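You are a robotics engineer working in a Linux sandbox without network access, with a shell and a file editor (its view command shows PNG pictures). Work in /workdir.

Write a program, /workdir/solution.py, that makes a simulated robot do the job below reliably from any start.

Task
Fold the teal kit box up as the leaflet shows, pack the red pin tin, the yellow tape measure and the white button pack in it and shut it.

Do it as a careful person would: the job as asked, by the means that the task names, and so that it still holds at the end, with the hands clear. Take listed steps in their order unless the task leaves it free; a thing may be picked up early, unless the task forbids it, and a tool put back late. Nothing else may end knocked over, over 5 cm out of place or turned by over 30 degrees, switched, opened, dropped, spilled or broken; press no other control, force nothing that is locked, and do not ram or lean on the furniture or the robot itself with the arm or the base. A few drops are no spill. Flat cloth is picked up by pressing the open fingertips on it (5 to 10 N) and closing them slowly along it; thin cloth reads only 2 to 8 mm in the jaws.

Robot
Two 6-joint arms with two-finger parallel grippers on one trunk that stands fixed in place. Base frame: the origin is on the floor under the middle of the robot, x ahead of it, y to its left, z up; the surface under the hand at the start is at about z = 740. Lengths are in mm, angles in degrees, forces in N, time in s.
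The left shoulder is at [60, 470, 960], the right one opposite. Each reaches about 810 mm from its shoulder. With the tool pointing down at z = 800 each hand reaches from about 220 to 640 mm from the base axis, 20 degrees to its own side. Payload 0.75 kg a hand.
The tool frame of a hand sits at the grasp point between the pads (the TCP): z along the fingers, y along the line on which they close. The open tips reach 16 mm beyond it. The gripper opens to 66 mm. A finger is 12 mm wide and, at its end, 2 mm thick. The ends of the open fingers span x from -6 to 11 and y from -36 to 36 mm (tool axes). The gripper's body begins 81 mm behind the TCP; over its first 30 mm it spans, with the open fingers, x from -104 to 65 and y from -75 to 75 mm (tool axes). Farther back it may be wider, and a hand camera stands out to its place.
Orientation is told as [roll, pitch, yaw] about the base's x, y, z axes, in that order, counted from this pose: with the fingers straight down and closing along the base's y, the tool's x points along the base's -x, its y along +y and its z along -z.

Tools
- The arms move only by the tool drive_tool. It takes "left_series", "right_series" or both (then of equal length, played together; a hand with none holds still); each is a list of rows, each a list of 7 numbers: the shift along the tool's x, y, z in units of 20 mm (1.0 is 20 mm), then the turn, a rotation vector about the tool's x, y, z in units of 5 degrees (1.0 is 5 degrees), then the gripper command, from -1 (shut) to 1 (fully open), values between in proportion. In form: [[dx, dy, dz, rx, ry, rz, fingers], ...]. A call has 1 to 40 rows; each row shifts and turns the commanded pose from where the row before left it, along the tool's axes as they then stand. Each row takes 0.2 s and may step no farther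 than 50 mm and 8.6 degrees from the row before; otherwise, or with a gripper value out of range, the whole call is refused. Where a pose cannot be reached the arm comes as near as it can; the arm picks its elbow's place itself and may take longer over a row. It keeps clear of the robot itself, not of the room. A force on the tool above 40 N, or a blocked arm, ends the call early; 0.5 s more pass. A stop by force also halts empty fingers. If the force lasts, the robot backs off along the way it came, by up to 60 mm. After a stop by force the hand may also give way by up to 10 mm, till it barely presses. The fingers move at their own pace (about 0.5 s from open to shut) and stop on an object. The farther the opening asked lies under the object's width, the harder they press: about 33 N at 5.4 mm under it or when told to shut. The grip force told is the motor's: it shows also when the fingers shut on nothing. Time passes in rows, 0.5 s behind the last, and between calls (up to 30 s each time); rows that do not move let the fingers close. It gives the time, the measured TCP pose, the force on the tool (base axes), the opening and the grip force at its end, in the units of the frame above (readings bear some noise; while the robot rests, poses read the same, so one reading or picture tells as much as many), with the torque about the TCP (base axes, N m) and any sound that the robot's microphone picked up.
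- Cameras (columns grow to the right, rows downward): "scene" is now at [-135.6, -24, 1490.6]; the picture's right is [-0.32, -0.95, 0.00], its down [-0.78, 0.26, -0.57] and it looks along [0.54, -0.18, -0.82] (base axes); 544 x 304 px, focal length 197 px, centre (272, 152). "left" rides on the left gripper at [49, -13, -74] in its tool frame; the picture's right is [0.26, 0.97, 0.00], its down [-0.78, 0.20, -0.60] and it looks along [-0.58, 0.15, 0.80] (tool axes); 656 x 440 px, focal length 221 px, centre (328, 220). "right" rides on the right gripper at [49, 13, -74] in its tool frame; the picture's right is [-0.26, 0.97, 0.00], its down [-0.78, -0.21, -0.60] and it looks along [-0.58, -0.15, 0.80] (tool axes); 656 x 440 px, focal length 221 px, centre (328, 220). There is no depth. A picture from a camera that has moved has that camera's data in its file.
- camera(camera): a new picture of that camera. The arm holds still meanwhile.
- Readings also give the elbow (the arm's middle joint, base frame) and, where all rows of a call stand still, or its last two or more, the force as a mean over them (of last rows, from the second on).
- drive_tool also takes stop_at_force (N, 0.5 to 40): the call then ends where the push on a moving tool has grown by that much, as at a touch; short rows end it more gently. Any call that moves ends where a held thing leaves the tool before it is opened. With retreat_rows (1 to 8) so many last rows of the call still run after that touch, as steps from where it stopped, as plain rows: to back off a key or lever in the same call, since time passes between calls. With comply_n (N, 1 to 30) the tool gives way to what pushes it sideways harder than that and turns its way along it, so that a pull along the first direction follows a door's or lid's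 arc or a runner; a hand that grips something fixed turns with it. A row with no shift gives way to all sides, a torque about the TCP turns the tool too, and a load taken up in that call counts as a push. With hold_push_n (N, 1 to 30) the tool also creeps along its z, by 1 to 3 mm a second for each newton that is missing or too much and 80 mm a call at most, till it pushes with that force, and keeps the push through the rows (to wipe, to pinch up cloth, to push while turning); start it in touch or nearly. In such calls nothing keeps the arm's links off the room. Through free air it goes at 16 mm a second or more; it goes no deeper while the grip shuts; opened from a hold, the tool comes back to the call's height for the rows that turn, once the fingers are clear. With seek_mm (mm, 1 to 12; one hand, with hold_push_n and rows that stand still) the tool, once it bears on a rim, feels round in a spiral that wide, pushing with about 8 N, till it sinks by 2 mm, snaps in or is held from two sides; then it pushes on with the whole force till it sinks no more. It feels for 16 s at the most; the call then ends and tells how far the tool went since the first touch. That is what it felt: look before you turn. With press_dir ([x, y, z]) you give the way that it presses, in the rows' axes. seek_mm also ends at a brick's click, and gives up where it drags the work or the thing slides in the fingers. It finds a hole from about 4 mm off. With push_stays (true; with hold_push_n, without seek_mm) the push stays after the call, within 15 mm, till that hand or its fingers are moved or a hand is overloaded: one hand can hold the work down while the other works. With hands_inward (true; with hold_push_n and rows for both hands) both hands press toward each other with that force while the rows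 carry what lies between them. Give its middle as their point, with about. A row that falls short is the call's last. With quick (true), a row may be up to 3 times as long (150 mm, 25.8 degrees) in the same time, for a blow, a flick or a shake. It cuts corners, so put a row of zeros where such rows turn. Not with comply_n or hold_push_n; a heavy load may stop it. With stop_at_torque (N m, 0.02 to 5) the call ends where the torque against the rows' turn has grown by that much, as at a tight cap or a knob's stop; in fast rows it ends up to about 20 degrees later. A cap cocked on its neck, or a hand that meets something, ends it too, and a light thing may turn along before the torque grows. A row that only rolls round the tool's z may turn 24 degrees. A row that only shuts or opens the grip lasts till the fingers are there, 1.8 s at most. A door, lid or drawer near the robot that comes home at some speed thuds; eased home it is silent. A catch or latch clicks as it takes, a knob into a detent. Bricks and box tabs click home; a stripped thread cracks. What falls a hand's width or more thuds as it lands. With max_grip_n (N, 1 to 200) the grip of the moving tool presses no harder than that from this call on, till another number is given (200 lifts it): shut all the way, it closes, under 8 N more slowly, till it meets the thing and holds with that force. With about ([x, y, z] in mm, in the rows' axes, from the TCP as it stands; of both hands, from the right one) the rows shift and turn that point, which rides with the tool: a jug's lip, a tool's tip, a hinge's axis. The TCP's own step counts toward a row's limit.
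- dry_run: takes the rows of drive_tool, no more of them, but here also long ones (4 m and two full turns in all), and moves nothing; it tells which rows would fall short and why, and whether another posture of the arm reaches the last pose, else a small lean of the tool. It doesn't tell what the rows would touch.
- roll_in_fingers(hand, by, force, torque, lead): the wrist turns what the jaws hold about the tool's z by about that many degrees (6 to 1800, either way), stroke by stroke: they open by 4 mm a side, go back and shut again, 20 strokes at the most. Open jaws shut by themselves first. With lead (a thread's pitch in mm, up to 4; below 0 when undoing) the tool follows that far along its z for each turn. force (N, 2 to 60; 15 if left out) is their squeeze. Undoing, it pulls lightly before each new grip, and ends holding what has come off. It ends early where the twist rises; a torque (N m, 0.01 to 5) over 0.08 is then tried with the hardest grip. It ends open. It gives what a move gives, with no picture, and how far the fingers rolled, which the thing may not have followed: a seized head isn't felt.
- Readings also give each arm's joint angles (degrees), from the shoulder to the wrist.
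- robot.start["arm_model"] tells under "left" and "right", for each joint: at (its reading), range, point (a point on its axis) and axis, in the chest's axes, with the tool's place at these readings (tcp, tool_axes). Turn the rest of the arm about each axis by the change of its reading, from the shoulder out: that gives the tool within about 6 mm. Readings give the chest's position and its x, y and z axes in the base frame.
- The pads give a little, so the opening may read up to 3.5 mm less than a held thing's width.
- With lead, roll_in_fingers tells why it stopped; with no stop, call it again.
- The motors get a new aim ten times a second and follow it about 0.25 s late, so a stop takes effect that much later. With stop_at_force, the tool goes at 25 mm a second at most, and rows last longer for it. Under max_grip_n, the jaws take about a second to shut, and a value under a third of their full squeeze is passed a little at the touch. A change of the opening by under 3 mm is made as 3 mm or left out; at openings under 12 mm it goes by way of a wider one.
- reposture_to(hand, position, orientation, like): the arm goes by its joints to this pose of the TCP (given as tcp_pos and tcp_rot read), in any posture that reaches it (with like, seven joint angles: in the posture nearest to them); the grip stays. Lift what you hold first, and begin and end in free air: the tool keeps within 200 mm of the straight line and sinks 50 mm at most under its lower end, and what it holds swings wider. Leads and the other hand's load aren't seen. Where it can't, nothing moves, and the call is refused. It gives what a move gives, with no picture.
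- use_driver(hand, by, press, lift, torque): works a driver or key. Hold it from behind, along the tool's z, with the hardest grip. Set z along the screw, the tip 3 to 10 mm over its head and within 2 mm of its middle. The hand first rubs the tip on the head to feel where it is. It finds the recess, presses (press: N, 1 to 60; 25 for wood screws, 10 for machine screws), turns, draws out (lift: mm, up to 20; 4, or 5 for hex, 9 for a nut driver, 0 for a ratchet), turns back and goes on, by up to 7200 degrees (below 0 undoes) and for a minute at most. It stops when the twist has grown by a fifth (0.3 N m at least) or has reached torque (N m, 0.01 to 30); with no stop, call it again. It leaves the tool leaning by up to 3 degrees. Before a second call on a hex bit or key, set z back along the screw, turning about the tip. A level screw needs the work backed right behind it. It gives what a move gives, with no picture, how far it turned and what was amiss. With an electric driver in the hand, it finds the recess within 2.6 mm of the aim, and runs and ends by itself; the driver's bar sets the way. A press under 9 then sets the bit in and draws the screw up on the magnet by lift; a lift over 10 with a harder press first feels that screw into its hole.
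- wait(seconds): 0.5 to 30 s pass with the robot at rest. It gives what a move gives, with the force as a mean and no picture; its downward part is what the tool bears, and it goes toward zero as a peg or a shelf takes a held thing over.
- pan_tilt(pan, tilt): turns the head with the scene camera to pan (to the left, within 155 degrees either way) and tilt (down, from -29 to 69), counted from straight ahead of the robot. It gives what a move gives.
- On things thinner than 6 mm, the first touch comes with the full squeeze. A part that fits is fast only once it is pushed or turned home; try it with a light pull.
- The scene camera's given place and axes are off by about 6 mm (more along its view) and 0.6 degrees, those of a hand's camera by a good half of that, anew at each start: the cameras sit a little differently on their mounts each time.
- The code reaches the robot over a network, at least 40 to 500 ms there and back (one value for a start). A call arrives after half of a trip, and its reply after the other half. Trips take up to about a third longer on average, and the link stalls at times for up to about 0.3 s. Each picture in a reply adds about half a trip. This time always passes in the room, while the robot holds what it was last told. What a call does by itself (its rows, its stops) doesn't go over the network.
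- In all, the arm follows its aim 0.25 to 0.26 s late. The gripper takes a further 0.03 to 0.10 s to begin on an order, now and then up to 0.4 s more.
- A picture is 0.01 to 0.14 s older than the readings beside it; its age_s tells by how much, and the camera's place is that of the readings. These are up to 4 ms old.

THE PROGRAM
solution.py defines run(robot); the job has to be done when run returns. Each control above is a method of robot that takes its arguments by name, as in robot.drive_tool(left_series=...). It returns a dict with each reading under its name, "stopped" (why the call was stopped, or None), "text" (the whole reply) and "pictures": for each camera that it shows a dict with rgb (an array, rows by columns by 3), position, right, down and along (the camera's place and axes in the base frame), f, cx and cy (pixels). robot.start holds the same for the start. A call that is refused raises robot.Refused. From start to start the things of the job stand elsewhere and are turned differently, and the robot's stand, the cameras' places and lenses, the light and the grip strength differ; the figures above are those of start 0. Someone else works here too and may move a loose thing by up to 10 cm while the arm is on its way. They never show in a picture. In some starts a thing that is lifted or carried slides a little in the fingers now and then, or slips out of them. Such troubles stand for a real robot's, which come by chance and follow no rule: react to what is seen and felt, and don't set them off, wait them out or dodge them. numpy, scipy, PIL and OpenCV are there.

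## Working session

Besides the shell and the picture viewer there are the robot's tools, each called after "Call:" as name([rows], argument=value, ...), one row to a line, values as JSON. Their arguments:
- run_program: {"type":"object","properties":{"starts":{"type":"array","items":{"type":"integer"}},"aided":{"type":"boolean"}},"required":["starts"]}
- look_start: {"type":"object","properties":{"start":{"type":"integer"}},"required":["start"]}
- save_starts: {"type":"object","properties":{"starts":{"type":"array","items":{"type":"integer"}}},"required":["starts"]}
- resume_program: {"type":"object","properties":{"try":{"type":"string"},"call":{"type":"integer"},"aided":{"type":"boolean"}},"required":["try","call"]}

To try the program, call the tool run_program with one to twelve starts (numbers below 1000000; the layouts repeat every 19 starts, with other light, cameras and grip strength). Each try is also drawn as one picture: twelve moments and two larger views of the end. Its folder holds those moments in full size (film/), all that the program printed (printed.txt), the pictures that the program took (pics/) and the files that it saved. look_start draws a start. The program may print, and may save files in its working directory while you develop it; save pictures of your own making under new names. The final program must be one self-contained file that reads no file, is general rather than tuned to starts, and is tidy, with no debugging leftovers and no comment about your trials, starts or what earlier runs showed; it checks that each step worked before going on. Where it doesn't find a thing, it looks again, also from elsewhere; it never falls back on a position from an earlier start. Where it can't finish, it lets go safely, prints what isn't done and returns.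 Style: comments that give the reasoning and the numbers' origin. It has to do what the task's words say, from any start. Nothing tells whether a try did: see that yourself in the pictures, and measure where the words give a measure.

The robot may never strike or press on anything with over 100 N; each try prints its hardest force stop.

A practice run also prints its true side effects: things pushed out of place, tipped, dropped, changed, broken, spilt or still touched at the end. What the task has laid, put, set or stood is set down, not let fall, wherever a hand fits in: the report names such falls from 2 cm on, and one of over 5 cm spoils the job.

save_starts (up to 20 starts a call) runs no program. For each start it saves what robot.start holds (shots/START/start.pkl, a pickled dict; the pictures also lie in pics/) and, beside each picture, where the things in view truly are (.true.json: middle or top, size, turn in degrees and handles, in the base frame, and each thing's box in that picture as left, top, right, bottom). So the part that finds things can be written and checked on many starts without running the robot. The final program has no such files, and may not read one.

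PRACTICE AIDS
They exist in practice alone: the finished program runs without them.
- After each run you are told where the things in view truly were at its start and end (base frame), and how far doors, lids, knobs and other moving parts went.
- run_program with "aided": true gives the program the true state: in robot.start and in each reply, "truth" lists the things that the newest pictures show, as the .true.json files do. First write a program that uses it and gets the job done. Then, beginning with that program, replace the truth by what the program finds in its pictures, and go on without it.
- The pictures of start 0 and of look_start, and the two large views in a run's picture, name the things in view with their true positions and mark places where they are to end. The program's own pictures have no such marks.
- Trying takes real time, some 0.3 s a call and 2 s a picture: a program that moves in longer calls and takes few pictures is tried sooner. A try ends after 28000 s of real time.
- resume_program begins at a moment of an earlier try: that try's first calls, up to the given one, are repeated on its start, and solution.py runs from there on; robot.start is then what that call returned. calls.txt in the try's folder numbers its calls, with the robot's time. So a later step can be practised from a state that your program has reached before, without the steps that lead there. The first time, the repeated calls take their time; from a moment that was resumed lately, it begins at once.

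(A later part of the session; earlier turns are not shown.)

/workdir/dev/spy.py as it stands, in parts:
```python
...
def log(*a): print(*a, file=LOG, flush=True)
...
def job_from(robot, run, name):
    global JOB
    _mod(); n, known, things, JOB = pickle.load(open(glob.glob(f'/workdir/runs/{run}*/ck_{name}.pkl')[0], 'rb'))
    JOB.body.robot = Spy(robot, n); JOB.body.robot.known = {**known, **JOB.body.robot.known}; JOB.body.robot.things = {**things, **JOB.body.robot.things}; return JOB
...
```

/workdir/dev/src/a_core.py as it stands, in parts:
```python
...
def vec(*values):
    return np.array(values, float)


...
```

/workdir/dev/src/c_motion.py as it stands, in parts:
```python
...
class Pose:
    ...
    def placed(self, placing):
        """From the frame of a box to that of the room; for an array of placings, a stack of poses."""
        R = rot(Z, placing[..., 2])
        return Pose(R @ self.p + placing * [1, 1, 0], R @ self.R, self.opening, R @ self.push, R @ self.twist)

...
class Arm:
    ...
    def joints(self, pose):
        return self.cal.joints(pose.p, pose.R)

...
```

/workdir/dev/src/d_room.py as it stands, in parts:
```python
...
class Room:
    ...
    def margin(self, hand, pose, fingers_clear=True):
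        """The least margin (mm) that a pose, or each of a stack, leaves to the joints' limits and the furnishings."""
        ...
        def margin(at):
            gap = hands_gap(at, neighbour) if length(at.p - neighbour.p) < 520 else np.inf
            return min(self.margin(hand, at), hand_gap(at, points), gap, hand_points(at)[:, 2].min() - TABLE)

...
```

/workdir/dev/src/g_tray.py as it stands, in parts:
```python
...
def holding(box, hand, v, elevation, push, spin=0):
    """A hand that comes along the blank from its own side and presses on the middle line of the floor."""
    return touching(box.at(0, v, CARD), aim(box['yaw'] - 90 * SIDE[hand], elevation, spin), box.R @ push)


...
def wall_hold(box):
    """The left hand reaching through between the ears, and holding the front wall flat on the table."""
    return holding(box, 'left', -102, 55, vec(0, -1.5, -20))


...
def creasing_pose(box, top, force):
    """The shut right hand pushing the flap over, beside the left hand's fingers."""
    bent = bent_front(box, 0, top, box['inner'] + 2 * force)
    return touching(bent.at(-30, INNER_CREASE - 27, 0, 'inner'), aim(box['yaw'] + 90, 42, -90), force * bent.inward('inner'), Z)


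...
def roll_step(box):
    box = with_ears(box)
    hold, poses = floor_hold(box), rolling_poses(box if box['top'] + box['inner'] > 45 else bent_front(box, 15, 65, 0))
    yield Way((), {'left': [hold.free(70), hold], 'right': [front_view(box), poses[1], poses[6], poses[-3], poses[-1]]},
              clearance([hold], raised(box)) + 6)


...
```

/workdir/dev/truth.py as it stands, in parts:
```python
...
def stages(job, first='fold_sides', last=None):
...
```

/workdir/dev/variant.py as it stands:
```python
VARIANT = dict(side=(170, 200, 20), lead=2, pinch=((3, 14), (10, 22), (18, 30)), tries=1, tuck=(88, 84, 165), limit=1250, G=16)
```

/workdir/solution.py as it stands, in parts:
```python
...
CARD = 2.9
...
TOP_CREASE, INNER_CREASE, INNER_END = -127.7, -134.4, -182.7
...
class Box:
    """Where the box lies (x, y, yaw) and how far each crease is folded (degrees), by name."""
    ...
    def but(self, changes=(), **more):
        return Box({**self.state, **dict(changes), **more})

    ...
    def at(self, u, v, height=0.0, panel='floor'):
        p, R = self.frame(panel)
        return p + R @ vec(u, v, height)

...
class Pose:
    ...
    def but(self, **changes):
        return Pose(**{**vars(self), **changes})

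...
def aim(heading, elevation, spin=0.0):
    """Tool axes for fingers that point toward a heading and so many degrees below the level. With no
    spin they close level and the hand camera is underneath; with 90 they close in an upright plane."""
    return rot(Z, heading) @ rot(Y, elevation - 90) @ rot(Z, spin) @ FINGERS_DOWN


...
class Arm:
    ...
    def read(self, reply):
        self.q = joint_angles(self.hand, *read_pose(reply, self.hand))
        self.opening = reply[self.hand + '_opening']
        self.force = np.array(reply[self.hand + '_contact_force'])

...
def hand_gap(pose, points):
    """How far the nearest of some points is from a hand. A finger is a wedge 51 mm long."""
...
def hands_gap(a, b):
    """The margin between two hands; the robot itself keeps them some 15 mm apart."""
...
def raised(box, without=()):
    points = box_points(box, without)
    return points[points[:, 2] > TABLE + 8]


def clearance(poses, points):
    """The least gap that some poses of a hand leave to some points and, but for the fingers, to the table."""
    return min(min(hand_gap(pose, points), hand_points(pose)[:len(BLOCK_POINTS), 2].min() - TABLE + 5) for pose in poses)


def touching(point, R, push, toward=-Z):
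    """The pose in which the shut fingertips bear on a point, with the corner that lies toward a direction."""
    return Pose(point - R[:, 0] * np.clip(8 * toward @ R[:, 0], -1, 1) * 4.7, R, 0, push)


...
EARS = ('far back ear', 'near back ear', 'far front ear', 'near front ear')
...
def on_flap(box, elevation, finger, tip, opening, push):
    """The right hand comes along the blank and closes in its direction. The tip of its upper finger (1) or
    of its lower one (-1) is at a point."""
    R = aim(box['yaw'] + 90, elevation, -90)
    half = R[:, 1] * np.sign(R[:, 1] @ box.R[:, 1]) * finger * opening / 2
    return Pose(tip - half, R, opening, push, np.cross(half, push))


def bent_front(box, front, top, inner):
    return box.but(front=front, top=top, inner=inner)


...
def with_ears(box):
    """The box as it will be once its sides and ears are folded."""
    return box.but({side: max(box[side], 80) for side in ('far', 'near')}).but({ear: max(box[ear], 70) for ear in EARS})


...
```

```bash
cd /workdir/dev; cat src/i_pack.py src/j_job.py spy.py truth.py variant.py r.py stub.py all.sh build.sh lg; cat /tmp/st2.py
```

```text
# ---------------------------------------------------------------------------------------------
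# Packing.
# ---------------------------------------------------------------------------------------------
# Length, width and height (mm).
SIZES = {'red pin tin': (66, 44, 20), 'white button pack': (70, 46, 21), 'yellow tape measure': (50, 50, 19)}
# Where each may lie in the box, as (u, v, direction of its length). These leave room for the fingers
# beside it, and for the wings and the tuck flap along the walls.
SLOTS = {'red pin tin': ((-39, 25, 0), (-31, 26, 90)), 'white button pack': ((39, 25, 0), (31, 25, 90)),
         'yellow tape measure': ((0, -33, 90),)}


class Thing:
    """A thing to be packed: the middle of its underside, and the direction of its length."""

    def __init__(self, name, foot, yaw):
        self.name, self.foot, self.yaw = name, np.array(foot, float), yaw
        self.length, self.width, self.height = SIZES[name]

    def grip(self, heading, tilt, opening, lean=0.0):
        """The hand across its width, tilted along its length and leaning sideways, the tips 4 mm over its foot."""
        R = rot(rot(Z, heading) @ X, lean) @ aim(heading, 90 - tilt)
        return Pose(self.foot + (10 + abs(lean) / 4) * Z + 6 * R[:, 2], R, opening)


class Packer(Lid):
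    def best_pick(self, thing, tilt):
        """The margin and the pose with which the right hand takes a thing at a tilt."""
        turns = (0, 180) if thing.length > thing.width else (0, 45, 90, 135, 180, 225, 270, 315)
        picks = [(lean, thing.grip(thing.yaw + turn, tilt, FULL_OPENING, lean)) for lean in (0, 7, -7, 14, -14) for turn in turns]
        rated = [(min(AMPLE, *(self.margin('right', pose, False) for pose in (pick, pick.free(80)))) - abs(lean) / 2
                  - abs(self.arms['right'].joints(pick)[5]) / 100 + 1, pick) for lean, pick in picks]
        return max(rated, key=lambda pair: pair[0])

    def pack_step(self, name):
        def step(box):
            box = made_up(box).but(back=max(box['back'], 46))
            points, thing = raised(box), self.things[name]
            for tilt in (0, 12, -12, 25, -25):
                reach, pick = self.best_pick(thing, tilt)
                for u, v, yaw in SLOTS[name]:
                    for turn in (0, 180):
                        put = Thing(name, box.at(u, v, CARD), yaw).grip(yaw + turn, tilt, thing.width + 7)
                        yield Way((pick, put), {'right': [put.free(85), put]}, min(reach, clearance([put], points) + 8))
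        return step

    def pack(self, name, later):
        body, arm, step = self.body, self.arms['right'], self.pack_step(name)
        if self.choose(step)[0] < -10:
            raise Failed(f'the right hand cannot bring the {name} into the box')
        pick, put = self.choose(step)[1].settings
        self.go('right', pick.free(90))
        self.find_things()
        pick, put = self.choose(step)[1].settings
        thing, put = self.things[name], put.placed(self.box.placing)
        body.fly('right', pick.free(30), within=1.5)
        body.fly('right', pick, step=8, within=2.5)
        body.play({'right': [pick.but(opening=0)] * 8}, max_grip_n=12)
        body.fly('right', pick.but(opening=0).free(85), step=14)
        self.go('right', put.but(opening=0).free(85))
        body.look('right')
        body.fly('right', put.but(opening=0).free(55), within=1.5)
        body.fly('right', put.but(opening=0).free(8), step=8, within=1.5)
        body.move('right', put.but(opening=0, push=-2 * Z), step=3)
        body.play({'right': [put] * 4})
        body.fly('right', put.free(20), put.free(95), step=10)
        self.observe('right')


# ---------------------------------------------------------------------------------------------
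# The job.
# ---------------------------------------------------------------------------------------------
class Job(Packer):
    def survey(self):
        body = self.body
        views = [View(name, picture) for name, picture in body.robot.start['pictures'].items()]
        maps = sum(card_map(view, view.given) * (1 if view.name == 'scene' else 0.3) for view in views)
        _, box = search_blank(maps, np.arange(-60, 61, 3))
        body.fly('right', self.PARK['right'])
        views = []
        for hand, s in SIDE.items():
            x, y = box['x'], box['y'] + (60 if hand == 'left' else -30)
            for dx, dy, z, R in ((-20, 90, 900, aim(-90 * s, 90, 15 * s)), (-20, 20, 850, aim(-80 * s, 60, 90 * s)),
                                 (-40, 20, 870, aim(0, 105)), (10, 20, 850, aim(-60 * s, 55, -100 * s)),
                                 (-10, 60, 850, aim(-90 * s, 80))):
                pose = Pose((max(x + dx, 290), y + dy * s, z), R, FULL_OPENING)
                while inside_range(self.arms[hand].joints(pose)) < 6 and abs(pose.p[1]) < 400:
                    pose = pose.shifted(vec(-5, 20 * s, 0))
                body.fly(hand, *self.arms[hand].swing(self.arms[hand].goal, pose)[1:], step=32)
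                views.append(body.look(hand))
            body.fly(hand, *self.arms[hand].swing(self.arms[hand].goal, self.PARK[hand])[1:], step=32)
        views.append(body.look('scene'))
        cals, body.scene_error, self.box, misses = calibrate(views, box)
        for hand, arm in self.arms.items():
            arm.cal = cals[hand]
            arm.goal = arm.pose
        return misses

    def fold_sides(self):
        self.fold('far', 80, 76, *VARIANT['side'], [strokes_on('near')])
        self.fold('near', 80, 76, *VARIANT['side'], [ear_step(EARS[0])])

    def fold_ears(self):
        for i, name in enumerate(EARS):
            self.fold_ear(name, [*map(ear_step, EARS[i + 1:]), crease_step, roll_step])

    def fold_flaps(self):
        later = [strokes_on('near wing'), strokes_on('tuck')]
        self.fold('far wing', 89, 86, 165, 24, 14, later)
        self.fold('near wing', 89, 86, 165, 24, 14, later[1:])
        self.fold('tuck', *VARIANT['tuck'], 24, 14, [])

    def stand_back(self):
        self.find_things()
        steps = [back_step, *map(self.pack_step, SIZES), shut_step]
        if min(self.choose(step)[0] for step in steps) < 3:
            self.slide(self.best_placing(steps[0], steps[1:]))
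        self.fold_back(steps[1:])

    def pack_all(self):
        self.park('left')
        for name in SIZES:
            self.pack(name, [])


# ------------------------------- development only -------------------------------
import pickle, glob, time, sys, types, traceback
np.set_printoptions(suppress=True, precision=1, linewidth=200)
LOG = open('log.txt', 'w')
def log(*a): print(*a, file=LOG, flush=True)
SHORT = {'left side': 'near', 'right side': 'far', 'left front ear': 'near front ear', 'right front ear': 'far front ear', 'left back ear': 'near back ear',
         'right back ear': 'far back ear', 'front wall': 'front', 'wall top': 'top', 'inner wall': 'inner', 'back wall': 'back', 'lid': 'lid', 'left lid wing': 'near wing', 'right lid wing': 'far wing'}
ABBR = {'far': 'F', 'near': 'N', 'front': 'fr', 'top': 'to', 'inner': 'in', 'back': 'ba', 'lid': 'li', 'tuck': 'tu', 'far wing': 'Fw', 'near wing': 'Nw', 'far front ear': 'Ff', 'near front ear': 'Nf', 'far back ear': 'Fb', 'near back ear': 'Nb'}
class Spy:
    def __init__(s, robot, n=0):
        s.robot = robot; s.start = robot.start; s.Refused = robot.Refused; s.n = n; s.truth = robot.start.get('truth'); s.last = robot.start; s.bad = 0; s.known = {}; s.things = {}; s.shown = {}; s.note()
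    def __getattr__(s, name):
        def call(**kw):
            r = getattr(s.robot, name)(**kw); s.n += 1; s.truth = r.get('truth', s.truth); s.note()
            if 'left_tcp_pos' in r: s.last = r
            if r.get('t', 0) > VARIANT.get('limit', 1e9): raise RuntimeError('time cap')
            extra = [l for l in r['text'].split('\n') if not l.startswith(('t:', 'left_', 'right_', 'chest', 'left joints', 'right joints', 'head', 'taken', 'stops so far'))]
            if extra: log('   !', s.n, str(extra)[:220])
            return r
        return call
    def note(s):
        for t in s.truth or []:
            s.things[t['name']] = t
            if t['name'] == 'teal kit box': s.known.update(x=t['centre'][0], y=t['centre'][1], yaw=t['yaw'], z=t['centre'][2], tilt=t['tilt'])
            elif 'now' in t and t['name'].startswith('teal'): s.known[SHORT.get(t['name'][13:], 'tuck')] = t['now']
    def state(s): return {k: v for k, v in s.known.items() if k not in ('z', 'tilt')}
    def brief(s, full=False):
        out = [f'{ABBR.get(k, k)}={v:g}' for k, v in s.known.items() if (abs(v) > .5 and (k != 'z' or v > 742) if full else abs(v - s.shown.get(k, 0)) >= 1)]
        s.shown.update({k: v for k, v in s.known.items() if full or abs(v - s.shown.get(k, 0)) >= 1}); return ' '.join(out)
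JOB = None
def who():
    skip = ('play', 'spy_play', 'move', 'fly', 'follow', 'who', '<listcomp>', '<dictcomp>', 'spy_look', 'look')
    return next(f'{f.name}' for f in traceback.extract_stack()[::-1] if f.name not in skip)
_play = Body.play
def spy_play(self, paths, free=False, **options):
    done = _play(self, paths, free, **options); box = JOB.box if JOB else None; parts = []
    for h in paths:
        a = self.arms[h]; R = box.R if box else np.eye(3)
        parts.append(f"{h[0]} {np.round(box.local(a.pose.p) if box else a.pose.p).astype(int)} e{(a.pose.p - a.goal.p + a.ahead) @ R} F{np.round(a.force @ R).astype(int)} o{a.opening:.0f} g{self.reply[h + '_gripper_force']:.0f}")
    log(' ', self.robot.n, who(), *parts, '|', self.robot.brief()); return done
Body.play = spy_play
PICS = []
_look = Body.look
def spy_look(self, name):
    view = _look(self, name)
    PICS.append(dict(n=self.robot.n, name=name, q=view.q, opening=view.opening, truth=dict(self.robot.known), things=dict(self.robot.things), who=[f.name for f in traceback.extract_stack()[-5:-1]], prior=JOB.box.state if JOB and JOB.box else None,
                     cal={h: a.cal.values for h, a in self.arms.items()}, arms={h: (a.q, a.opening) for h, a in self.arms.items()}, scene_error=self.scene_error, frame=getattr(JOB, 'frame', None)))
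    pickle.dump(PICS, open('pics.pkl', 'wb')); return view
Body.look = spy_look
def timed(cls, name, show=lambda *a: ''):
    f = getattr(cls, name)
    def g(self, *a, **k):
        t = time.process_time(); log(f'>{name}', *[x for x in a if isinstance(x, (str, int, float, np.ndarray))]); r = f(self, *a, **k)
        if show(r) != '': log(f'<{name}', show(r), f'cpu {time.process_time() - t:.1f}')
        return r
    setattr(cls, name, g)
timed(Placer, 'best_placing', lambda r: str(r)); timed(Folder, 'stroke'); timed(Folder, 'lift'); timed(Tray, 'push_ear'); timed(Tray, 'roll_front'); timed(Tray, 'crease_front'); timed(Lid, 'raise_back'); timed(Lid, 'push_shut'); timed(Packer, 'pack')
_choose = Placer.choose
def spy_choose(self, step):
    r = _choose(self, step); log('  margin', step.__qualname__.split('.')[0], round(r[0], 1)); return r
Placer.choose = spy_choose
def _mod():
    m = types.ModuleType('solmod'); sys.modules['solmod'] = m
    for k, v in list(globals().items()):
        if isinstance(v, type) and v.__module__ in (__name__, 'solmod', 'builtins') and k[0].isupper(): v.__module__ = 'solmod'; setattr(m, k, v)
def save(job, name):
    _mod(); body = job.body; r, rep = body.robot, body.reply; body.robot = None; body.reply = {k: v for k, v in rep.items() if k != 'pictures'}
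    pickle.dump((r.n, r.known, r.things, job), open(f'ck_{name}.pkl', 'wb')); body.robot = r; body.reply = rep; log('CHECKPOINT', name, 'call', r.n, 't', rep['t'], r.brief(True))
def job_from(robot, run, name):
    global JOB
    _mod(); n, known, things, JOB = pickle.load(open(glob.glob(f'/workdir/runs/{run}*/ck_{name}.pkl')[0], 'rb'))
    JOB.body.robot = Spy(robot, n); JOB.body.robot.known = {**known, **JOB.body.robot.known}; JOB.body.robot.things = {**things, **JOB.body.robot.things}; return JOB
def to_seen(job, p, yaw):
    """true frame -> the frame of the calibration"""
    true, seen = job.frame; d = seen[2] - true[2]
    return (rot(Z, d) @ (vec(p[0], p[1], 0) - true * [1, 1, 0]) + seen * [1, 1, 0])[:2], yaw + d
def true_observe(self, *hands):
    r = self.body.robot
    for h in hands: self.body.look(h)
    if len(hands) != 1: self.body.look('scene')
    st = r.state(); p, yaw = to_seen(self, (st['x'], st['y']), st['yaw'])
    self.box = self.box.but(st).placed((*p, yaw)); log('   ->', r.n, r.brief(True))
    if 'box leaflet' in r.things:
        t = r.things['box leaflet']; p, yaw = to_seen(self, vec(*t['centre']) - rot(Z, t['yaw'] + 90) @ X * 96, t['yaw'] + 90); self.leaflet = Leaflet(p, yaw)
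    elif self.leaflet is None: self.leaflet = Leaflet((max(self.box['x'] + 151, 474), 140), 0)
    if 'notions board' not in r.things and self.board is None: self.board = Board((450, -240), 0)
    if 'notions board' in r.things:
        t = r.things['notions board']; self.board = Board(*to_seen(self, t['centre'], t['yaw']))
Room.observe = true_observe
def true_things(self):
    self.body.look('right'); self.things = {}
    for name in SIZES:
        if name not in self.body.robot.things: self.body.look('scene')
        t = self.body.robot.things[name]; p, yaw = to_seen(self, t['centre'], t['yaw']); self.things[name] = Thing(name, (*p, t['foot_top_z'][0]), yaw)
        log('   thing', name, t['centre'], t['yaw'], t['tilt'])
Room.find_things = true_things
def begin(robot):
    global JOB
    JOB = job = Job(Body(Spy(robot))); misses = job.survey(); st = job.body.robot.state()
    job.frame = (vec(st['x'], st['y'], st['yaw']), job.box.placing)
    log('SURVEY', *job.frame, [(len(r), np.median(abs(r)).round(2).item()) for r in misses]); [log(a.cal.values) for a in job.arms.values()]
    job.observe(); return job
def layout_of(robot):
    t = next(t for t in robot.start['truth'] if t['name'] == 'teal kit box')
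    return int(np.argmin(length(np.load('/workdir/dev/trueposes.npy')[:, :3] - [*t['centre'][:2], t['yaw']])))
def stages(job, first='fold_sides', last=None):
    names = ['fold_sides', 'fold_ears', 'lock_front', 'fold_flaps', 'stand_back', 'pack_all', 'shut']
    try:
        for name in names[names.index(first):names.index(last) + 1 if last else None]:
            getattr(job, name)(); save(job, name)
        print('done')
    except Exception as e:
        log(traceback.format_exc()); print('failed in', name, repr(e))
    print(job.body.robot.brief(True))
VARIANT = dict(side=(170, 200, 20), lead=2, pinch=((3, 14), (10, 22), (18, 30)), tries=1, tuck=(88, 84, 165), limit=1250, G=16)
def run(robot):
    if robot.start['t'] > 100:
        VARIANT.update(limit=robot.start['t'] + 330, tries=1)
        return stages(job_from(robot, '043_start130', 'fold_ears'), 'lock_front', 'lock_front')
    k = layout_of(robot); VARIANT.update(limit=250, G=11 if k in (13, 8) else 14)
    job = begin(robot)
    try:
        for name in ('far', 'near', 'far wing', 'near wing', 'tuck') * 3:
            before = job.box[name]
            if before < 20 and name in ('far', 'near') and k == 12 and job.choose(pry_step(name))[0] > -6:
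                w = job.choose(pry_step(name))[1]; [job.go(h, p[0].placed(job.box.placing)) for h, p in w.poses.items()]; job.pry(name, *w.settings); print('pry', name, before, '->', job.box[name])
            elif before < 33 and job.choose(strokes_on(name))[0] > -3:
                job.lift(name, *job.get_ready(strokes_on(name))); print(name, VARIANT['G'], before, '->', job.box[name])
    except Exception as e: log(traceback.format_exc()); print(repr(e))
# kinematic dry run of the whole job: python3 stub.py STARTS...
import os, sys, pickle, json, glob, time
os.makedirs('/tmp/off', exist_ok=True); os.chdir('/tmp/off')
exec(open('/workdir/solution.py').read())
TP = np.load('/workdir/dev/trueposes.npy')
class Kin:
    Refused = Exception
    def __init__(s, n):
        s.start = pickle.load(open(f'/workdir/shots/{n}/start.pkl', 'rb')); s.pose = {h: read_pose(s.start, h) for h in HANDS}; s.open = {h: 66 for h in HANDS}; s.t = 0; s.pics = 0
        s.start['truth'] = [t for f in glob.glob(f'/workdir/shots/{n}/pics/*.true.json') for t in json.load(open(f))['things']]
    def reply(s):
        r = dict(stopped=None, text='t: 0', t=s.t)
        for h, (p, R) in s.pose.items():
            r.update({h + '_tcp_pos': p, h + '_tcp_rot': Rotation.from_matrix(R @ FINGERS_DOWN).as_euler('xyz', degrees=True), h + '_opening': s.open[h], h + '_contact_force': np.zeros(3), h + '_gripper_force': 5})
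        return r
    def drive_tool(s, **kw):
        for h in HANDS:
            for row in kw.get(h + '_series', []):
                p, R = s.pose[h]; s.pose[h] = (p + R @ np.array(row[:3]) * 20, R @ turn_by(np.array(row[3:6]) * 5)); s.open[h] = (row[6] + 1) * 33
                assert length(np.array(row[:3])) <= 2.5 and length(np.array(row[3:6])) <= 1.72
        s.t += 0.2 * len(kw.get('left_series', kw.get('right_series'))) + 0.7
        return s.reply()
    def camera(s, camera): s.pics += 1; return {**s.reply(), 'pictures': s.start['pictures']}
def give(self, q, pose): return _give(self, q, pose) * (np.ndim(q) > 1)
_give = Arm.give; Arm.give = give
def observe(self, *hands):
    self.body.looked = True; self.body.robot.robot.pics += len(hands)
    if self.box['inner'] == 46: self.box = self.box.but(front=90, top=90, inner=90, far=89, near=89)
    for w in ('far wing', 'near wing', 'tuck', 'far', 'near'):
        if self.box[w] == 85: self.box = self.box.but({w: 91})
    if self.box['tuck'] > 70 and VARIANT['tuck'][0] < 70: self.box = self.box.but(tuck=72)
Room.observe = observe
_slide = Placer.slide
def slide(self, placing): self.slides.append((who(), np.round(placing).astype(int).tolist())); _slide(self, placing)
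Placer.slide = slide
for n in map(int, sys.argv[1:]):
    LOG = open(f'log{n}.txt', 'w'); t0 = time.time()
    VARIANT.update(tuck=((88, 84, 165), (68, 62, 138))[n % 2])
    robot = Kin(n); JOB = job = Job(Body(Spy(robot))); job.slides = []
    for a in job.arms.values(): a.lag[:] = 0; a.learn = lambda b: None
    job.box = Box(dict(zip(('x', 'y', 'yaw'), TP[n][:3]))); job.frame = (job.box.placing,) * 2
    T = job.body.robot.things
    T.setdefault('box leaflet', dict(centre=(632, 147, 0) if n == 16 else (max(TP[n][0] + 247, 570), 140, 0), yaw=-90))
    if 'notions board' not in T: T['notions board'] = dict(centre=(vec(*T['red pin tin']['centre']) + T['white button pack']['centre']) / 2, yaw=T['red pin tin']['yaw'] - 3)
    t = T['box leaflet']; job.leaflet = Leaflet(vec(*t['centre']) - rot(Z, t['yaw'] + 90) @ X * 96, t['yaw'] + 90)
    t = T.get('notions board'); job.board = Board(t['centre'], t['yaw'])
    for k in SIZES:
        if k not in T: T[k] = dict(centre=2 * vec(*t['centre']) - next(T[o]['centre'] for o in SIZES if o in T and o[0] != 'y') if k[0] != 'y' else t['centre'], yaw=t['yaw'], tilt=0, foot_top_z=[749, 769])
    for h in HANDS[::-1]: job.body.fly(h, job.PARK[h])
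    save = lambda *a: None
    try: stages(job)
    except Exception as e: print('ERR', repr(e))
    print(n, 'foot', round(job.leaflet.foot[0]), 'calls', job.body.robot.n, 't', round(robot.t), 'pics', robot.pics, 'cpu', round(time.time() - t0), np.round(TP[n][:3]), [s[1] for s in job.slides])
cd /workdir/dev; (python3 stub.py 0 1 2 3 4 5 6 7 8 16 > /tmp/a.txt 2>&1 &  python3 stub.py 9 10 11 12 13 14 15 17 18 > /tmp/b.txt 2>&1; wait); cat /tmp/a.txt /tmp/b.txt | grep -v '^x=\|^done' | cut -c1-250 | sed 's/, /,/g'
#!/bin/bash
cd /workdir/dev; cat src/*.py "$@" > ../solution.py; python3 -m py_compile ../solution.py
#!/bin/bash
d=$(ls -d /workdir/runs/${1:-}* | tail -1); echo $d; sed 's/  */ /g; s/\[ /[/g; s/ \]/]/g' $d/log.txt | cut -c1-${2:-260}; tail -c 1500 $d/printed.txt
# kinematic dry run of the whole job: python3 stub.py STARTS...
import os, sys, pickle, json, glob, time
os.makedirs('/tmp/off', exist_ok=True); os.chdir('/tmp/off')
exec(open('/workdir/solution.py').read())
TP = np.load('/workdir/dev/trueposes.npy')
class Kin:
    Refused = Exception
    def __init__(s, n):
        s.start = pickle.load(open(f'/workdir/shots/{n}/start.pkl', 'rb')); s.pose = {h: read_pose(s.start, h) for h in HANDS}; s.open = {h: 66 for h in HANDS}; s.t = 0; s.pics = 0
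        s.start['truth'] = [t for f in glob.glob(f'/workdir/shots/{n}/pics/*.true.json') for t in json.load(open(f))['things']]
    def reply(s):
        r = dict(stopped=None, text='t: 0', t=s.t)
        for h, (p, R) in s.pose.items():
            r.update({h + '_tcp_pos': p, h + '_tcp_rot': Rotation.from_matrix(R @ FINGERS_DOWN).as_euler('xyz', degrees=True), h + '_opening': s.open[h], h + '_contact_force': np.zeros(3), h + '_gripper_force': 5})
        return r
    def drive_tool(s, **kw):
        for h in HANDS:
            for row in kw.get(h + '_series', []):
                p, R = s.pose[h]; s.pose[h] = (p + R @ np.array(row[:3]) * 20, R @ turn_by(np.array(row[3:6]) * 5)); s.open[h] = (row[6] + 1) * 33
                assert length(np.array(row[:3])) <= 2.5 and length(np.array(row[3:6])) <= 1.72
        s.t += 0.2 * len(kw.get('left_series', kw.get('right_series'))) + 0.7
        return s.reply()
    def camera(s, camera): s.pics += 1; return {**s.reply(), 'pictures': s.start['pictures']}
def give(self, q, pose): return _give(self, q, pose) * (np.ndim(q) > 1)
_give = Arm.give; Arm.give = give
def observe(self, *hands):
    self.body.looked = True; self.body.robot.robot.pics += len(hands)
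    if self.box['inner'] == 46: self.box = self.box.but(front=90, top=90, inner=90, far=89, near=89)
    for w in ('far wing', 'near wing', 'tuck', 'far', 'near'):
        if self.box[w] == 85: self.box = self.box.but({w: 91})
    if self.box['tuck'] > 70 and VARIANT['tuck'][0] < 70: self.box = self.box.but(tuck=72)
Room.observe = observe
_slide = Placer.slide
def slide(self, placing): self.slides.append((who(), np.round(placing).astype(int).tolist())); _slide(self, placing)
Placer.slide = slide
for n in map(int, sys.argv[1:]):
    LOG = open(f'log{n}.txt', 'w'); t0 = time.time()
    VARIANT.update(tuck=((88, 84, 165), (68, 62, 138))[n % 2])
    robot = Kin(n); JOB = job = Job(Body(Spy(robot))); job.slides = []
    for a in job.arms.values(): a.lag[:] = 0; a.learn = lambda b: None
    job.box = Box(dict(zip(('x', 'y', 'yaw'), TP[n][:3]))); job.frame = (job.box.placing,) * 2
    T = job.body.robot.things
    T.setdefault('box leaflet', dict(centre=(632, 147, 0) if n == 16 else (max(TP[n][0] + 247, 570), 140, 0), yaw=-90))
    if 'notions board' not in T: T['notions board'] = dict(centre=(vec(*T['red pin tin']['centre']) + T['white button pack']['centre']) / 2, yaw=T['red pin tin']['yaw'] - 3)
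    t = T['box leaflet']; job.leaflet = Leaflet(vec(*t['centre']) - rot(Z, t['yaw'] + 90) @ X * 96, t['yaw'] + 90)
    t = T.get('notions board'); job.board = Board(t['centre'], t['yaw'])
    for k in SIZES:
        if k not in T: T[k] = dict(centre=2 * vec(*t['centre']) - next(T[o]['centre'] for o in SIZES if o in T and o[0] != 'y') if k[0] != 'y' else t['centre'], yaw=t['yaw'], tilt=0, foot_top_z=[749, 769])
    for h in HANDS[::-1]: job.body.fly(h, job.PARK[h])
    job.box = with_ears(job.box)
    b = job.box.placed(0*Z)
    for w in crease_step(b): print('gap', w.gap, [[round(hands_gap(a, c)) for c in w.poses['right'][1:]] for a in w.poses['left'][1:]])
    print(clearance([wall_hold(b)], raised(b.but({e: 85 for e in EARS}))), clearance([creasing_pose(b, 36, 0).shifted(-32*Y)], raised(b)))
    for p in rolling_poses(bent_front(b, 15, 65, 0)): print(p.finger(-Z) - TABLE*Z, p.finger(Z) - TABLE*Z, round(hand_points(p)[:32, 2].min() - TABLE))
    job.lock_front(); print(job.slides, robot.t)
```

```bash
cd /workdir/dev; ./build.sh spy.py truth.py variant.py r.py; cat > /tmp/g1.py <<'EOF'
exec(open('/workdir/solution.py').read().replace("open('log.txt', 'w')", "open('/tmp/log.txt','w')"))
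b = with_ears(Box(dict(x=0,y=0,yaw=0))).but({e: 85 for e in EARS})
pts = raised(b)
for v in (-95,-102,-110):
  for el in (45, 50, 55):
    for u0 in (0, 15, 30):
        wall = touching(b.at(u0, v, CARD), aim(-90, el), 0*Z)
        out = []
        for u in (0,-30,-50):
            bent = bent_front(b, 0, 66, 6)
            r = on_flap(b, 48, -1, bent.at(u, INNER_END + 13, 0, 'inner'), 36, 0*Z)
            bent = bent_front(b, 0, 118, 8)
            c = touching(bent.at(u, INNER_CREASE - 27, 0, 'inner'), aim(90, 42, -90), 0*Z, Z)
            out.append((round(hands_gap(wall, r)), round(hands_gap(wall, c))))
        fl = [round(hand_gap(wall, np.array([bent_front(b,0,t,4).at(uu, INNER_END, CARD, 'inner') for uu in np.linspace(-80,80,33)]))) for t in (100,110,118,125)]
        print(v, el, u0, round(clearance([wall], pts)), out, fl)
EOF
python3 /tmp/g1.py
```

```text
-95 45 0 17 [(20, -2), (18, 10), (24, 19)] [31, 21, 13, 6]
-95 45 15 2 [(18, 0), (21, 19), (28, 21)] [31, 21, 13, 6]
-95 45 30 -4 [(18, 10), (27, 20), (34, 28)] [31, 21, 13, 6]
-95 50 0 16 [(14, -4), (13, 6), (14, 6)] [28, 17, 9, 3]
-95 50 15 1 [(13, -2), (14, 6), (16, 9)] [28, 17, 9, 3]
-95 50 30 -7 [(13, 6), (15, 7), (24, 18)] [28, 17, 9, 3]
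-95 55 0 16 [(4, -7), (4, -7), (4, -7)] [24, 13, 5, -1]
-95 55 15 1 [(4, -7), (4, -7), (7, -2)] [24, 13, 5, -1]
-95 55 30 -7 [(4, -7), (5, -5), (17, 11)] [24, 13, 5, -1]
-102 45 0 15 [(13, -8), (11, 5), (18, 12)] [25, 15, 6, -1]
-102 45 15 0 [(11, -7), (15, 12), (22, 15)] [25, 15, 6, -1]
-102 45 30 -8 [(11, 5), (21, 13), (29, 23)] [25, 15, 6, -1]
-102 50 0 14 [(8, -10), (6, 0), (8, 0)] [21, 10, 2, -4]
-102 50 15 -1 [(6, -9), (8, 0), (11, 3)] [21, 10, 2, -4]
-102 50 30 -8 [(6, 0), (9, 1), (20, 14)] [21, 10, 2, -4]
-102 55 0 14 [(-2, -13), (-2, -11), (-2, -11)] [16, 6, -2, -6]
-102 55 15 -1 [(-2, -11), (-2, -11), (2, -4)] [16, 6, -2, -6]
-102 55 30 -8 [(-2, -11), (-1, -8), (13, 10)] [16, 6, -2, -6]
-110 45 0 13 [(5, -15), (3, 1), (12, 5)] [17, 7, -1, -6]
-110 45 15 -2 [(4, -14), (9, 5), (15, 8)] [17, 7, -1, -6]
-110 45 30 -8 [(3, 1), (13, 6), (23, 17)] [17, 7, -1, -6]
-110 50 0 13 [(0, -16), (-2, -6), (2, -6)] [13, 2, -6, -6]
-110 50 15 -2 [(-1, -15), (2, -6), (5, -1)] [13, 2, -6, -6]
-110 50 30 -8 [(-2, -6), (3, -4), (15, 11)] [13, 2, -6, -6]
-110 55 0 13 [(-9, -17), (-9, -17), (-9, -17)] [8, -2, -6, -6]
-110 55 15 -2 [(-9, -17), (-9, -17), (-3, -6)] [8, -2, -6, -6]
-110 55 30 -8 [(-9, -17), (-6, -11), (11, 9)] [8, -2, -6, -6]
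```

```bash
cd /workdir/dev; python3 - <<'EOF'
import re
s=open('src/g_tray.py').read()
s=s.replace("return holding(box, 'left', -102, 55, vec(0, -1.5, -20))","return holding(box, 'left', -102, 46, vec(0, -1.5, -20))")
s=s.replace("bent.at(-30, INNER_CREASE - 27, 0, 'inner')","bent.at(-36, INNER_CREASE - 27, 0, 'inner')")
open('src/g_tray.py','w').write(s)
EOF
cat > r.py <<'EOF'
def run(robot):
    if robot.start['t'] > 100:
        VARIANT.update(limit=robot.start['t'] + 260, tries=1)
        return stages(job_from(robot, '043_start130', 'fold_ears'), 'lock_front', 'lock_front')
EOF
./build.sh spy.py truth.py variant.py r.py; sed -i "s/if self.box\['inner'\] == 46:/if self.box['front'] == 46:/" stub.py /tmp/st2.py; python3 /tmp/st2.py 16; cat /tmp/off/log16.txt | cut -c1-150 | head -70
```

```text
gap 9.787291012965422 [[184, 140, 129], [44, 12, 10], [97, 50, 71]]
gap 9.787291012965422 [[184, 140, 129], [44, 12, 10], [97, 49, 27]]
gap 9.787291012965422 [[184, 140, 129], [44, 12, 10], [134, 79, 96]]
gap 9.787291012965422 [[184, 140, 129], [44, 12, 10], [134, 78, 67]]
14.75200373157939 34.25509526641736
[   0.  -138.9   65.9] [ -0.  -98.2 117.9] 93
[   0.  -138.9    5.9] [ -0.  -98.2  57.9] 33
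[   0.  -116.9    5.9] [ -0.  -76.2  57.9] 33
[   0.  -110.9   20.5] [ -0.  -70.3  72.5] 47
[   0.  -102.6   30.7] [ -0.  -62.   82.7] 57
[  0.  -92.4  37.2] [ -0.  -51.8  89.2] 64
[  0.  -80.8  40.4] [ -0.  -40.1  92.4] 67
[  0.  -79.3  37.4] [  0.  -42.3  59.5] 93
[  0.  -78.7  37.4] [  0.  -40.9  49.7] 110
[  0.  -78.   37.5] [  0.  -41.6  42.1] 116
[  0.  -62.   35.7] [  0.  -62.   35.7] 117
[  0.  -65.   30.5] [  0.  -65.   30.5] 111
[  0.  -68.9  26.9] [  0.  -68.9  26.9] 108
[  0.  -72.1  25.4] [  0.  -72.1  25.4] 106
[('slide', [402, 140, 10]), ('slide', [372, 80, 15])] 169.20000000000005
  1 <module> r [ -22 -450  240] e[ 0.  0. -0.] F[0 0 0] o66 g5 | x=385 y=117 yaw=-4 z=741
  2 <module> l [-84 398 260] e[-0.  0.  0.] F[0 0 0] o66 g5 | 
  margin crease_step -2.5
>best_placing
<best_placing [402. 140.  10.] cpu 1.6
  3 go l [  1 196  74] e[ 0. -0. -0.] F[0 0 0] o0 g5 | 
  4 go r [   2 -158   74] e[0. 0. 0.] F[0 0 0] o0 g5 | 
  5 slide l [  1 196  14] e[-0. -0.  0.] F[0 0 0] o0 g5 | 
  6 slide r [   2 -158   14] e[0. 0. 0.] F[0 0 0] o0 g5 | 
  7 slide l [  1 196   4] e[ 0. -0.  0.] F[0 0 0] o0 g5 r [   2 -158    4] e[0. 0. 0.] F[0 0 0] o0 g5 | 
  8 slide l [-31 214   4] e[ 0.  0. -0.] F[0 0 0] o0 g5 r [  56 -128    4] e[-0.  0. -0.] F[0 0 0] o0 g5 | 
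  9 slide l [-31 214  74] e[-0.  0.  0.] F[0 0 0] o0 g5 r [  56 -128   74] e[-0.  0.  0.] F[0 0 0] o0 g5 | 
  margin crease_step 9.8
  10 go r [-153 -450  240] e[ 0. -0. -0.] F[0 0 0] o66 g5 | 
  11 go l [94  0 99] e[ 0. -0.  0.] F[0 0 0] o28 g5 | 
  12 go r [   0 -175  125] e[0. 0. 0.] F[0 0 0] o66 g5 | 
  margin crease_step 9.8
>crease_front
  13 get_under_front r [   0 -183   15] e[0. 0. 0.] F[0 0 0] o36 g5 | 
  14 get_under_front l [94  0 29] e[ 0. -0.  0.] F[0 0 0] o28 g5 | 
  15 get_under_front l [94  0 29] e[ 0. -0.  0.] F[0 0 0] o0 g5 | 
  16 get_under_front l [94  0 71] e[ 0. -0.  0.] F[0 0 0] o0 g5 | 
  17 get_under_front r [   0 -157   15] e[0. 0. 0.] F[0 0 0] o36 g5 | 
  18 get_under_front l [94  0 79] e[ 0. -0.  0.] F[0 0 0] o28 g5 | 
  19 go l [ 0 37 16] e[0. 0. 0.] F[0 0 0] o0 g5 | 
  20 press l [ 0 37  6] e[ 0. -0.  0.] F[0 0 0] o0 g5 | 
  21 crease_front r [   0 -149   49] e[0. 0. 0.] F[0 0 0] o36 g5 | 
  22 crease_front r [   0 -130   78] e[-0. -0. -0.] F[0 0 0] o36 g5 | 
  23 crease_front r [   0 -157   15] e[0. 0. 0.] F[0 0 0] o36 g5 | 
  24 let_go l [ 0 37 51] e[0. 0. 0.] F[0 0 0] o0 g5 | 
  25 crease_front l [   0 -105   28] e[-0.  0.  0.] F[0 0 0] o0 g5 | 
  26 crease_front l [   0 -105    6] e[0. 0. 0.] F[0 0 0] o0 g5 | 
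  27 crease_front r [   0 -149   37] e[ 0. -0. -0.] F[0 0 0] o36 g5 | 
  28 crease_front r [   0 -129   53] e[-0. -0. -0.] F[0 0 0] o36 g5 | 
  29 crease_front r [ -36 -188   20] e[0. 0. 0.] F[0 0 0] o0 g5 | 
  30 crease_front r [ -36 -143   32] e[-0.  0. -0.] F[0 0 0] o0 g5 | 
  31 crease_front r [ -36 -132   35] e[0. 0. 0.] F[0 0 0] o0 g5 | 
  32 crease_front r [ -36 -120   34] e[ 0. -0.  0.] F[0 0 0] o0 g5 | 
  33 crease_front r [ -36 -110   30] e[ 0.  0. -0.] F[0 0 0] o0 g5 | 
  34 crease_front r [ -36 -173   28] e[-0. -0.  0.] F[0 0 0] o0 g5 | 
  35 lock_front r [   0 -175  125] e[ 0.  0. -0.] F[0 0 0] o66 g5 | 
  36 let_go l [   0 -105   76] e[ 0. -0.  0.] F[0 0 0] o0 g5 | 
  margin roll_step -25.0
>best_placing
<best_placing [372.  80.  15.] cpu 0.6
  37 go l [  1 196  74] e[-0.  0. -0.] F[0 0 0] o0 g5 | 
  38 go r [-44 -16  75] e[ 0.  0. -0.] F[0 0 0] o0 g5 | 
  39 slide l [  1 196  14] e[-0.  0. -0.] F[0 0 0] o0 g5 | 
  40 slide r [-44 -16  15] e[-0. -0.  0.] F[0 0 0] o0 g5 | 
  41 slide l [  1 196   4] e[ 0.  0. -0.] F[0 0 0] o0 g5 r [-44 -16   5] e[0. 0. 0.] F[0 0 0] o0 g5 | 
  42 slide l [-56 141   4] e[-0.  0. -0.] F[0 0 0] o0 g5 r [-82 -74   5] e[ 0.  0. -0.] F[0 0 0] o0 g5 | 
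  43 slide l [-56 141  74] e[-0.  0.  0.] F[0 0 0] o0 g5 r [-82 -74  75] e[ 0. -0.  0.] F[0 0 0] o0 g5 | 
  margin roll_step 2.5
  44 go r [-147 -385  240] e[ 0.  0. -0.] F[0 0 0] o66 g5 | 
  45 go l [ 0 37 76] e[-0.  0.  0.] F[0 0 0] o0 g5 | 
  46 go r [   0 -175  125] e[ 0. -0. -0.] F[0 0 0] o66 g5 | 
  margin roll_step 2.5
>roll_front
  47 go l [ 0 37 16] e[-0.  0.  0.] F[0 0 0] o0 g5 | 
  48 press l [ 0 37  6] e[-0.  0.  0.] F[0 0 0] o0 g5 | 
  49 roll_front r [   0 -119   32] e[ 0. -0.  0.] F[0 0 0] o66 g5 | 
  50 roll_front r [  0 -97  32] e[0. 0. 0.] F[0 0 0] o66 g5 | 
  51 roll_front r [  0 -91  46] e[ 0. -0.  0.] F[0 0 0] o66 g5 | 
  52 roll_front r [  0 -82  57] e[-0.  0.  0.] F[0 0 0] o66 g5 | 
  53 roll_front r [  0 -72  63] e[-0.  0. -0.] F[0 0 0] o66 g5 | 
  54 roll_front r [  0 -60  66] e[ 0. -0.  0.] F[0 0 0] o66 g5 | 
  55 roll_front r [  0 -64  53] e[-0.  0. -0.] F[0 0 0] o45 g5 | 
  56 roll_front r [  0 -61  48] e[ 0. -0. -0.] F[0 0 0] o43 g5 | 
  57 roll_front r [  0 -60  44] e[-0. -0.  0.] F[0 0 0] o40 g5 | 
  58 roll_front r [  0 -60  40] e[-0. -0. -0.] F[0 0 0] o37 g5 | 
```

```bash
cd /workdir/dev; cat > /tmp/g2.py <<'EOF'
src=open('/tmp/st2.py').read().split("    job.box = with_ears")[0]
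import sys; sys.argv=['x','16']
exec(src)
job.box = bent_front(with_ears(job.box), 15, 65, 0)
b = job.box.placed(0*Z)
w = next(roll_step(b)); print('gap', w.gap, [[round(hands_gap(a, c)) for c in w.poses['right'][1:]] for a in w.poses['left'][1:]])
for pl in ([402,140,10],[372,80,15],[385,117,-4],[385,60,0],[385,0,0],[350,0,0],[350,100,0]):
    pl=np.array(pl,float)
    print(pl, {h:[round(float(job.margin(h,p.placed(pl)))) for p in ps] for h,ps in w.poses.items()})
    for p in w.poses['right']: print('    ', job.arms['right'].joints(p.placed(pl)))
EOF
python3 /tmp/g2.py
```

```text
gap 2.5044021670106247 [[121, 75, 3, 10]]
[402. 140.  10.] {'left': [65, 62], 'right': [82, 28, 32, -38, -38]}
     [39.4 38.6 72.8 33.6 56.6 13.5]
     [ 39.5  53.7  74.3  70.2  46.8 -19.8]
     [44.8 55.2 63.1 63.1 46.5 -5.2]
     [56.8 76.4 11.2  0.  92.3 46.8]
     [56.4 76.9 11.2  0.  91.9 46.4]
[372.  80.  15.] {'left': [33, 39], 'right': [91, 3, 56, 6, 11]}
     [34.8 31.7 85.1 36.4 57.1  1.1]
     [ 34.8  48.1  86.6  71.4  51.4 -31.3]
     [ 41.1  47.   80.2  68.4  49.6 -20. ]
     [55.7 63.9 36.1  0.  80.  40.7]
     [55.2 62.4 40.   0.  77.6 40.2]
[385. 117.  -4.] {'left': [92, 82], 'right': [78, 3, 50, -38, -38]}
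     [43.9 24.  98.6 35.2 38.  23.5]
     [ 44.   42.3  99.9  99.2  32.3 -39.8]
     [ 48.7  43.3  88.   84.2  28.7 -18.5]
     [58.1 76.3 11.2  0.  92.5 62.1]
     [57.8 76.7 11.2  0.  92.  61.8]
[385.  60.   0.] {'left': [73, 65], 'right': [76, 2, 37, 28, 32]}
     [ 36.1  20.7 104.2  39.6  42.2   9.2]
     [ 36.2  39.9 105.6  93.1  39.5 -44.1]
     [ 42.3  39.3  96.6  85.2  35.8 -28.2]
     [54.7 56.6 50.6  0.  72.8 54.7]
     [54.3 55.5 53.8  0.  70.7 54.3]
[385.   0.   0.] {'left': [66, 57], 'right': [75, -12, 22, 58, 54]}
     [ 28.7  15.8 112.1  42.2  43.8  -0.3]
     [ 28.8  36.6 113.6  92.   43.7 -50.9]
     [ 36.   34.6 106.7  87.8  39.6 -37.4]
     [50.9 45.8 72.   0.  62.2 50.9]
     [50.4 45.3 74.1  0.  60.6 50.4]
[350.   0.   0.] {'left': [56, 49], 'right': [75, -20, 22, 42, 40]}
     [ 31.5  11.2 119.2  44.1  40.5  -0.5]
     [ 31.6  33.9 120.7  99.2  42.8 -57.4]
     [ 39.1  31.4 113.6  95.   37.9 -43.5]
     [54.  42.  79.5  0.  58.5 54. ]
     [53.5 41.5 81.5  0.  57.  53.5]
[350. 100.   0.] {'left': [70, 66], 'right': [79, 2, 44, 14, 19]}
     [ 43.6  20.5 104.5  38.3  38.2  16.5]
     [ 43.7  39.8 105.9 100.1  35.4 -45.1]
     [ 49.1  39.8  95.4  88.8  31.1 -26.7]
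     [59.8 61.3 41.3  0.  77.4 59.8]
     [59.4 59.6 45.6  0.  74.8 59.4]
```

Call:
resume_program(try="043_start130", call=293, aided=true)

```text
start 130: the program ran to its end; ended at 819 s after 159 calls; force stops 1, the hardest at 44 N; side effects: none; picture: runs/048_start130/film.png
truly, at the start (base frame, mm): teal kit box middle [385.0, 117.0, 741.0], turned -4.0 degrees; red pin tin middle [295.0, -157.0, 759.0], turned -118.0 degrees; teal kit box inside top [385.0, 119.0, 743.0], turned -4.0 degrees; yellow tape measure middle [372.0, -203.0, 758.0], turned -141.0 degrees; white button pack middle [449.0, -249.0, 759.0], turned -125.0 degrees; notions board middle [372.0, -203.0, 744.0], turned -121.0 degrees; teal kit box inner wall middle [373.0, -42.0, 741.0], turned to -0.0 degrees (shut 90.0, open 0.0); teal kit box left side middle [270.0, 126.0, 741.0], turned to 0.0 degrees (shut 90.0, open 0.0); teal kit box wall top middle [375.0, -14.0, 741.0], turned to -0.0 degrees (shut 90.0, open 0.0); teal kit box left front ear middle [263.0, 24.0, 741.0], turned to -0.0 degrees (shut 90.0, open 0.0); teal kit box front wall middle [377.0, 15.0, 741.0], turned to -0.0 degrees (shut 90.0, open 0.0); teal kit box left back ear middle [278.0, 227.0, 741.0], turned to 0.0 degrees (shut 90.0, open 0.0); teal kit box back wall middle [393.0, 219.0, 741.0], turned to -0.0 degrees (shut 90.0, open 0.0); teal kit box right front ear middle [491.0, 6.0, 741.0], turned to -0.0 degrees (shut 90.0, open 0.0); teal kit box right side middle [499.0, 108.0, 741.0], turned to 0.0 degrees (shut 90.0, open 0.0); teal kit box left lid wing middle [296.0, 327.0, 741.0], turned to 0.0 degrees (shut 90.0, open 0.0)
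truly, at the end (base frame, mm): teal kit box middle [396.0, 80.0, 741.0], turned 16.0 degrees; red pin tin middle [293.0, -160.0, 759.0], turned -117.0 degrees; teal kit box inside top [395.0, 82.0, 743.0], turned 16.0 degrees; yellow tape measure middle [371.0, -206.0, 758.0], turned -140.0 degrees; white button pack middle [449.0, -251.0, 759.0], turned -124.0 degrees; teal kit box left back ear middle [303.0, 138.0, 776.0], turned to 76.0 degrees (shut 90.0, open 0.0); teal kit box right back ear middle [438.0, 176.0, 771.0], turned to 73.4 degrees (shut 90.0, open 0.0); teal kit box back wall middle [368.0, 179.0, 742.0], turned to 0.1 degrees (shut 90.0, open 0.0); teal kit box right side middle [485.0, 105.0, 767.0], turned to 80.9 degrees (shut 90.0, open 0.0); teal kit box left side middle [300.0, 54.0, 765.0], turned to 66.9 degrees (shut 90.0, open 0.0); teal kit box wall top middle [428.0, -35.0, 767.0], turned to 109.8 degrees (shut 90.0, open 0.0); teal kit box right front ear middle [476.0, 32.0, 771.0], turned to 100.1 degrees (shut 90.0, open 0.0); teal kit box left front ear middle [346.0, -11.0, 776.0], turned to 87.8 degrees (shut 90.0, open 0.0); teal kit box inner wall middle [421.0, -11.0, 757.0], turned to 72.0 degrees (shut 90.0, open 0.0); teal kit box front wall middle [422.0, -16.0, 753.0], turned to 26.7 degrees (shut 90.0, open 0.0); teal kit box lid middle [342.0, 272.0, 742.0], turned to -0.2 degrees (shut 90.0, open 0.0)
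truly, parts that move: teal kit box inner wall turns from 90 (shut) to 0 (open) degrees: -0 at the start, -0 to 106.8 on the way, 72 at the end; teal kit box left side turns from 90 (shut) to 0 (open) degrees: 0 at the start, 0 to 78.6 on the way, 66.9 at the end; teal kit box wall top turns from 90 (shut) to 0 (open) degrees: -0 at the start, -0 to 154.8 on the way, 109.8 at the end; teal kit box left front ear turns from 90 (shut) to 0 (open) degrees: -0 at the start, -0 to 138.5 on the way, 87.8 at the end; teal kit box front wall turns from 90 (shut) to 0 (open) degrees: -0 at the start, -0.1 to 89.5 on the way, 26.7 at the end; teal kit box left back ear turns from 90 (shut) to 0 (open) degrees: 0 at the start, 0 to 76.6 on the way, 76 at the end; teal kit box back wall turns from 90 (shut) to 0 (open) degrees: -0 at the start, -1.1 to 1.5 on the way, 0.1 at the end; teal kit box right front ear turns from 90 (shut) to 0 (open) degrees: -0 at the start, -0 to 146.5 on the way, 100.1 at the end
failed in lock_front Failed('the front wall does not lock')
x=396 y=80 yaw=16 in=72 N=66.9 to=109.8 Nf=87.8 fr=26.7 Nb=76 Ff=100.1 F=80.9 Fb=73.4
```

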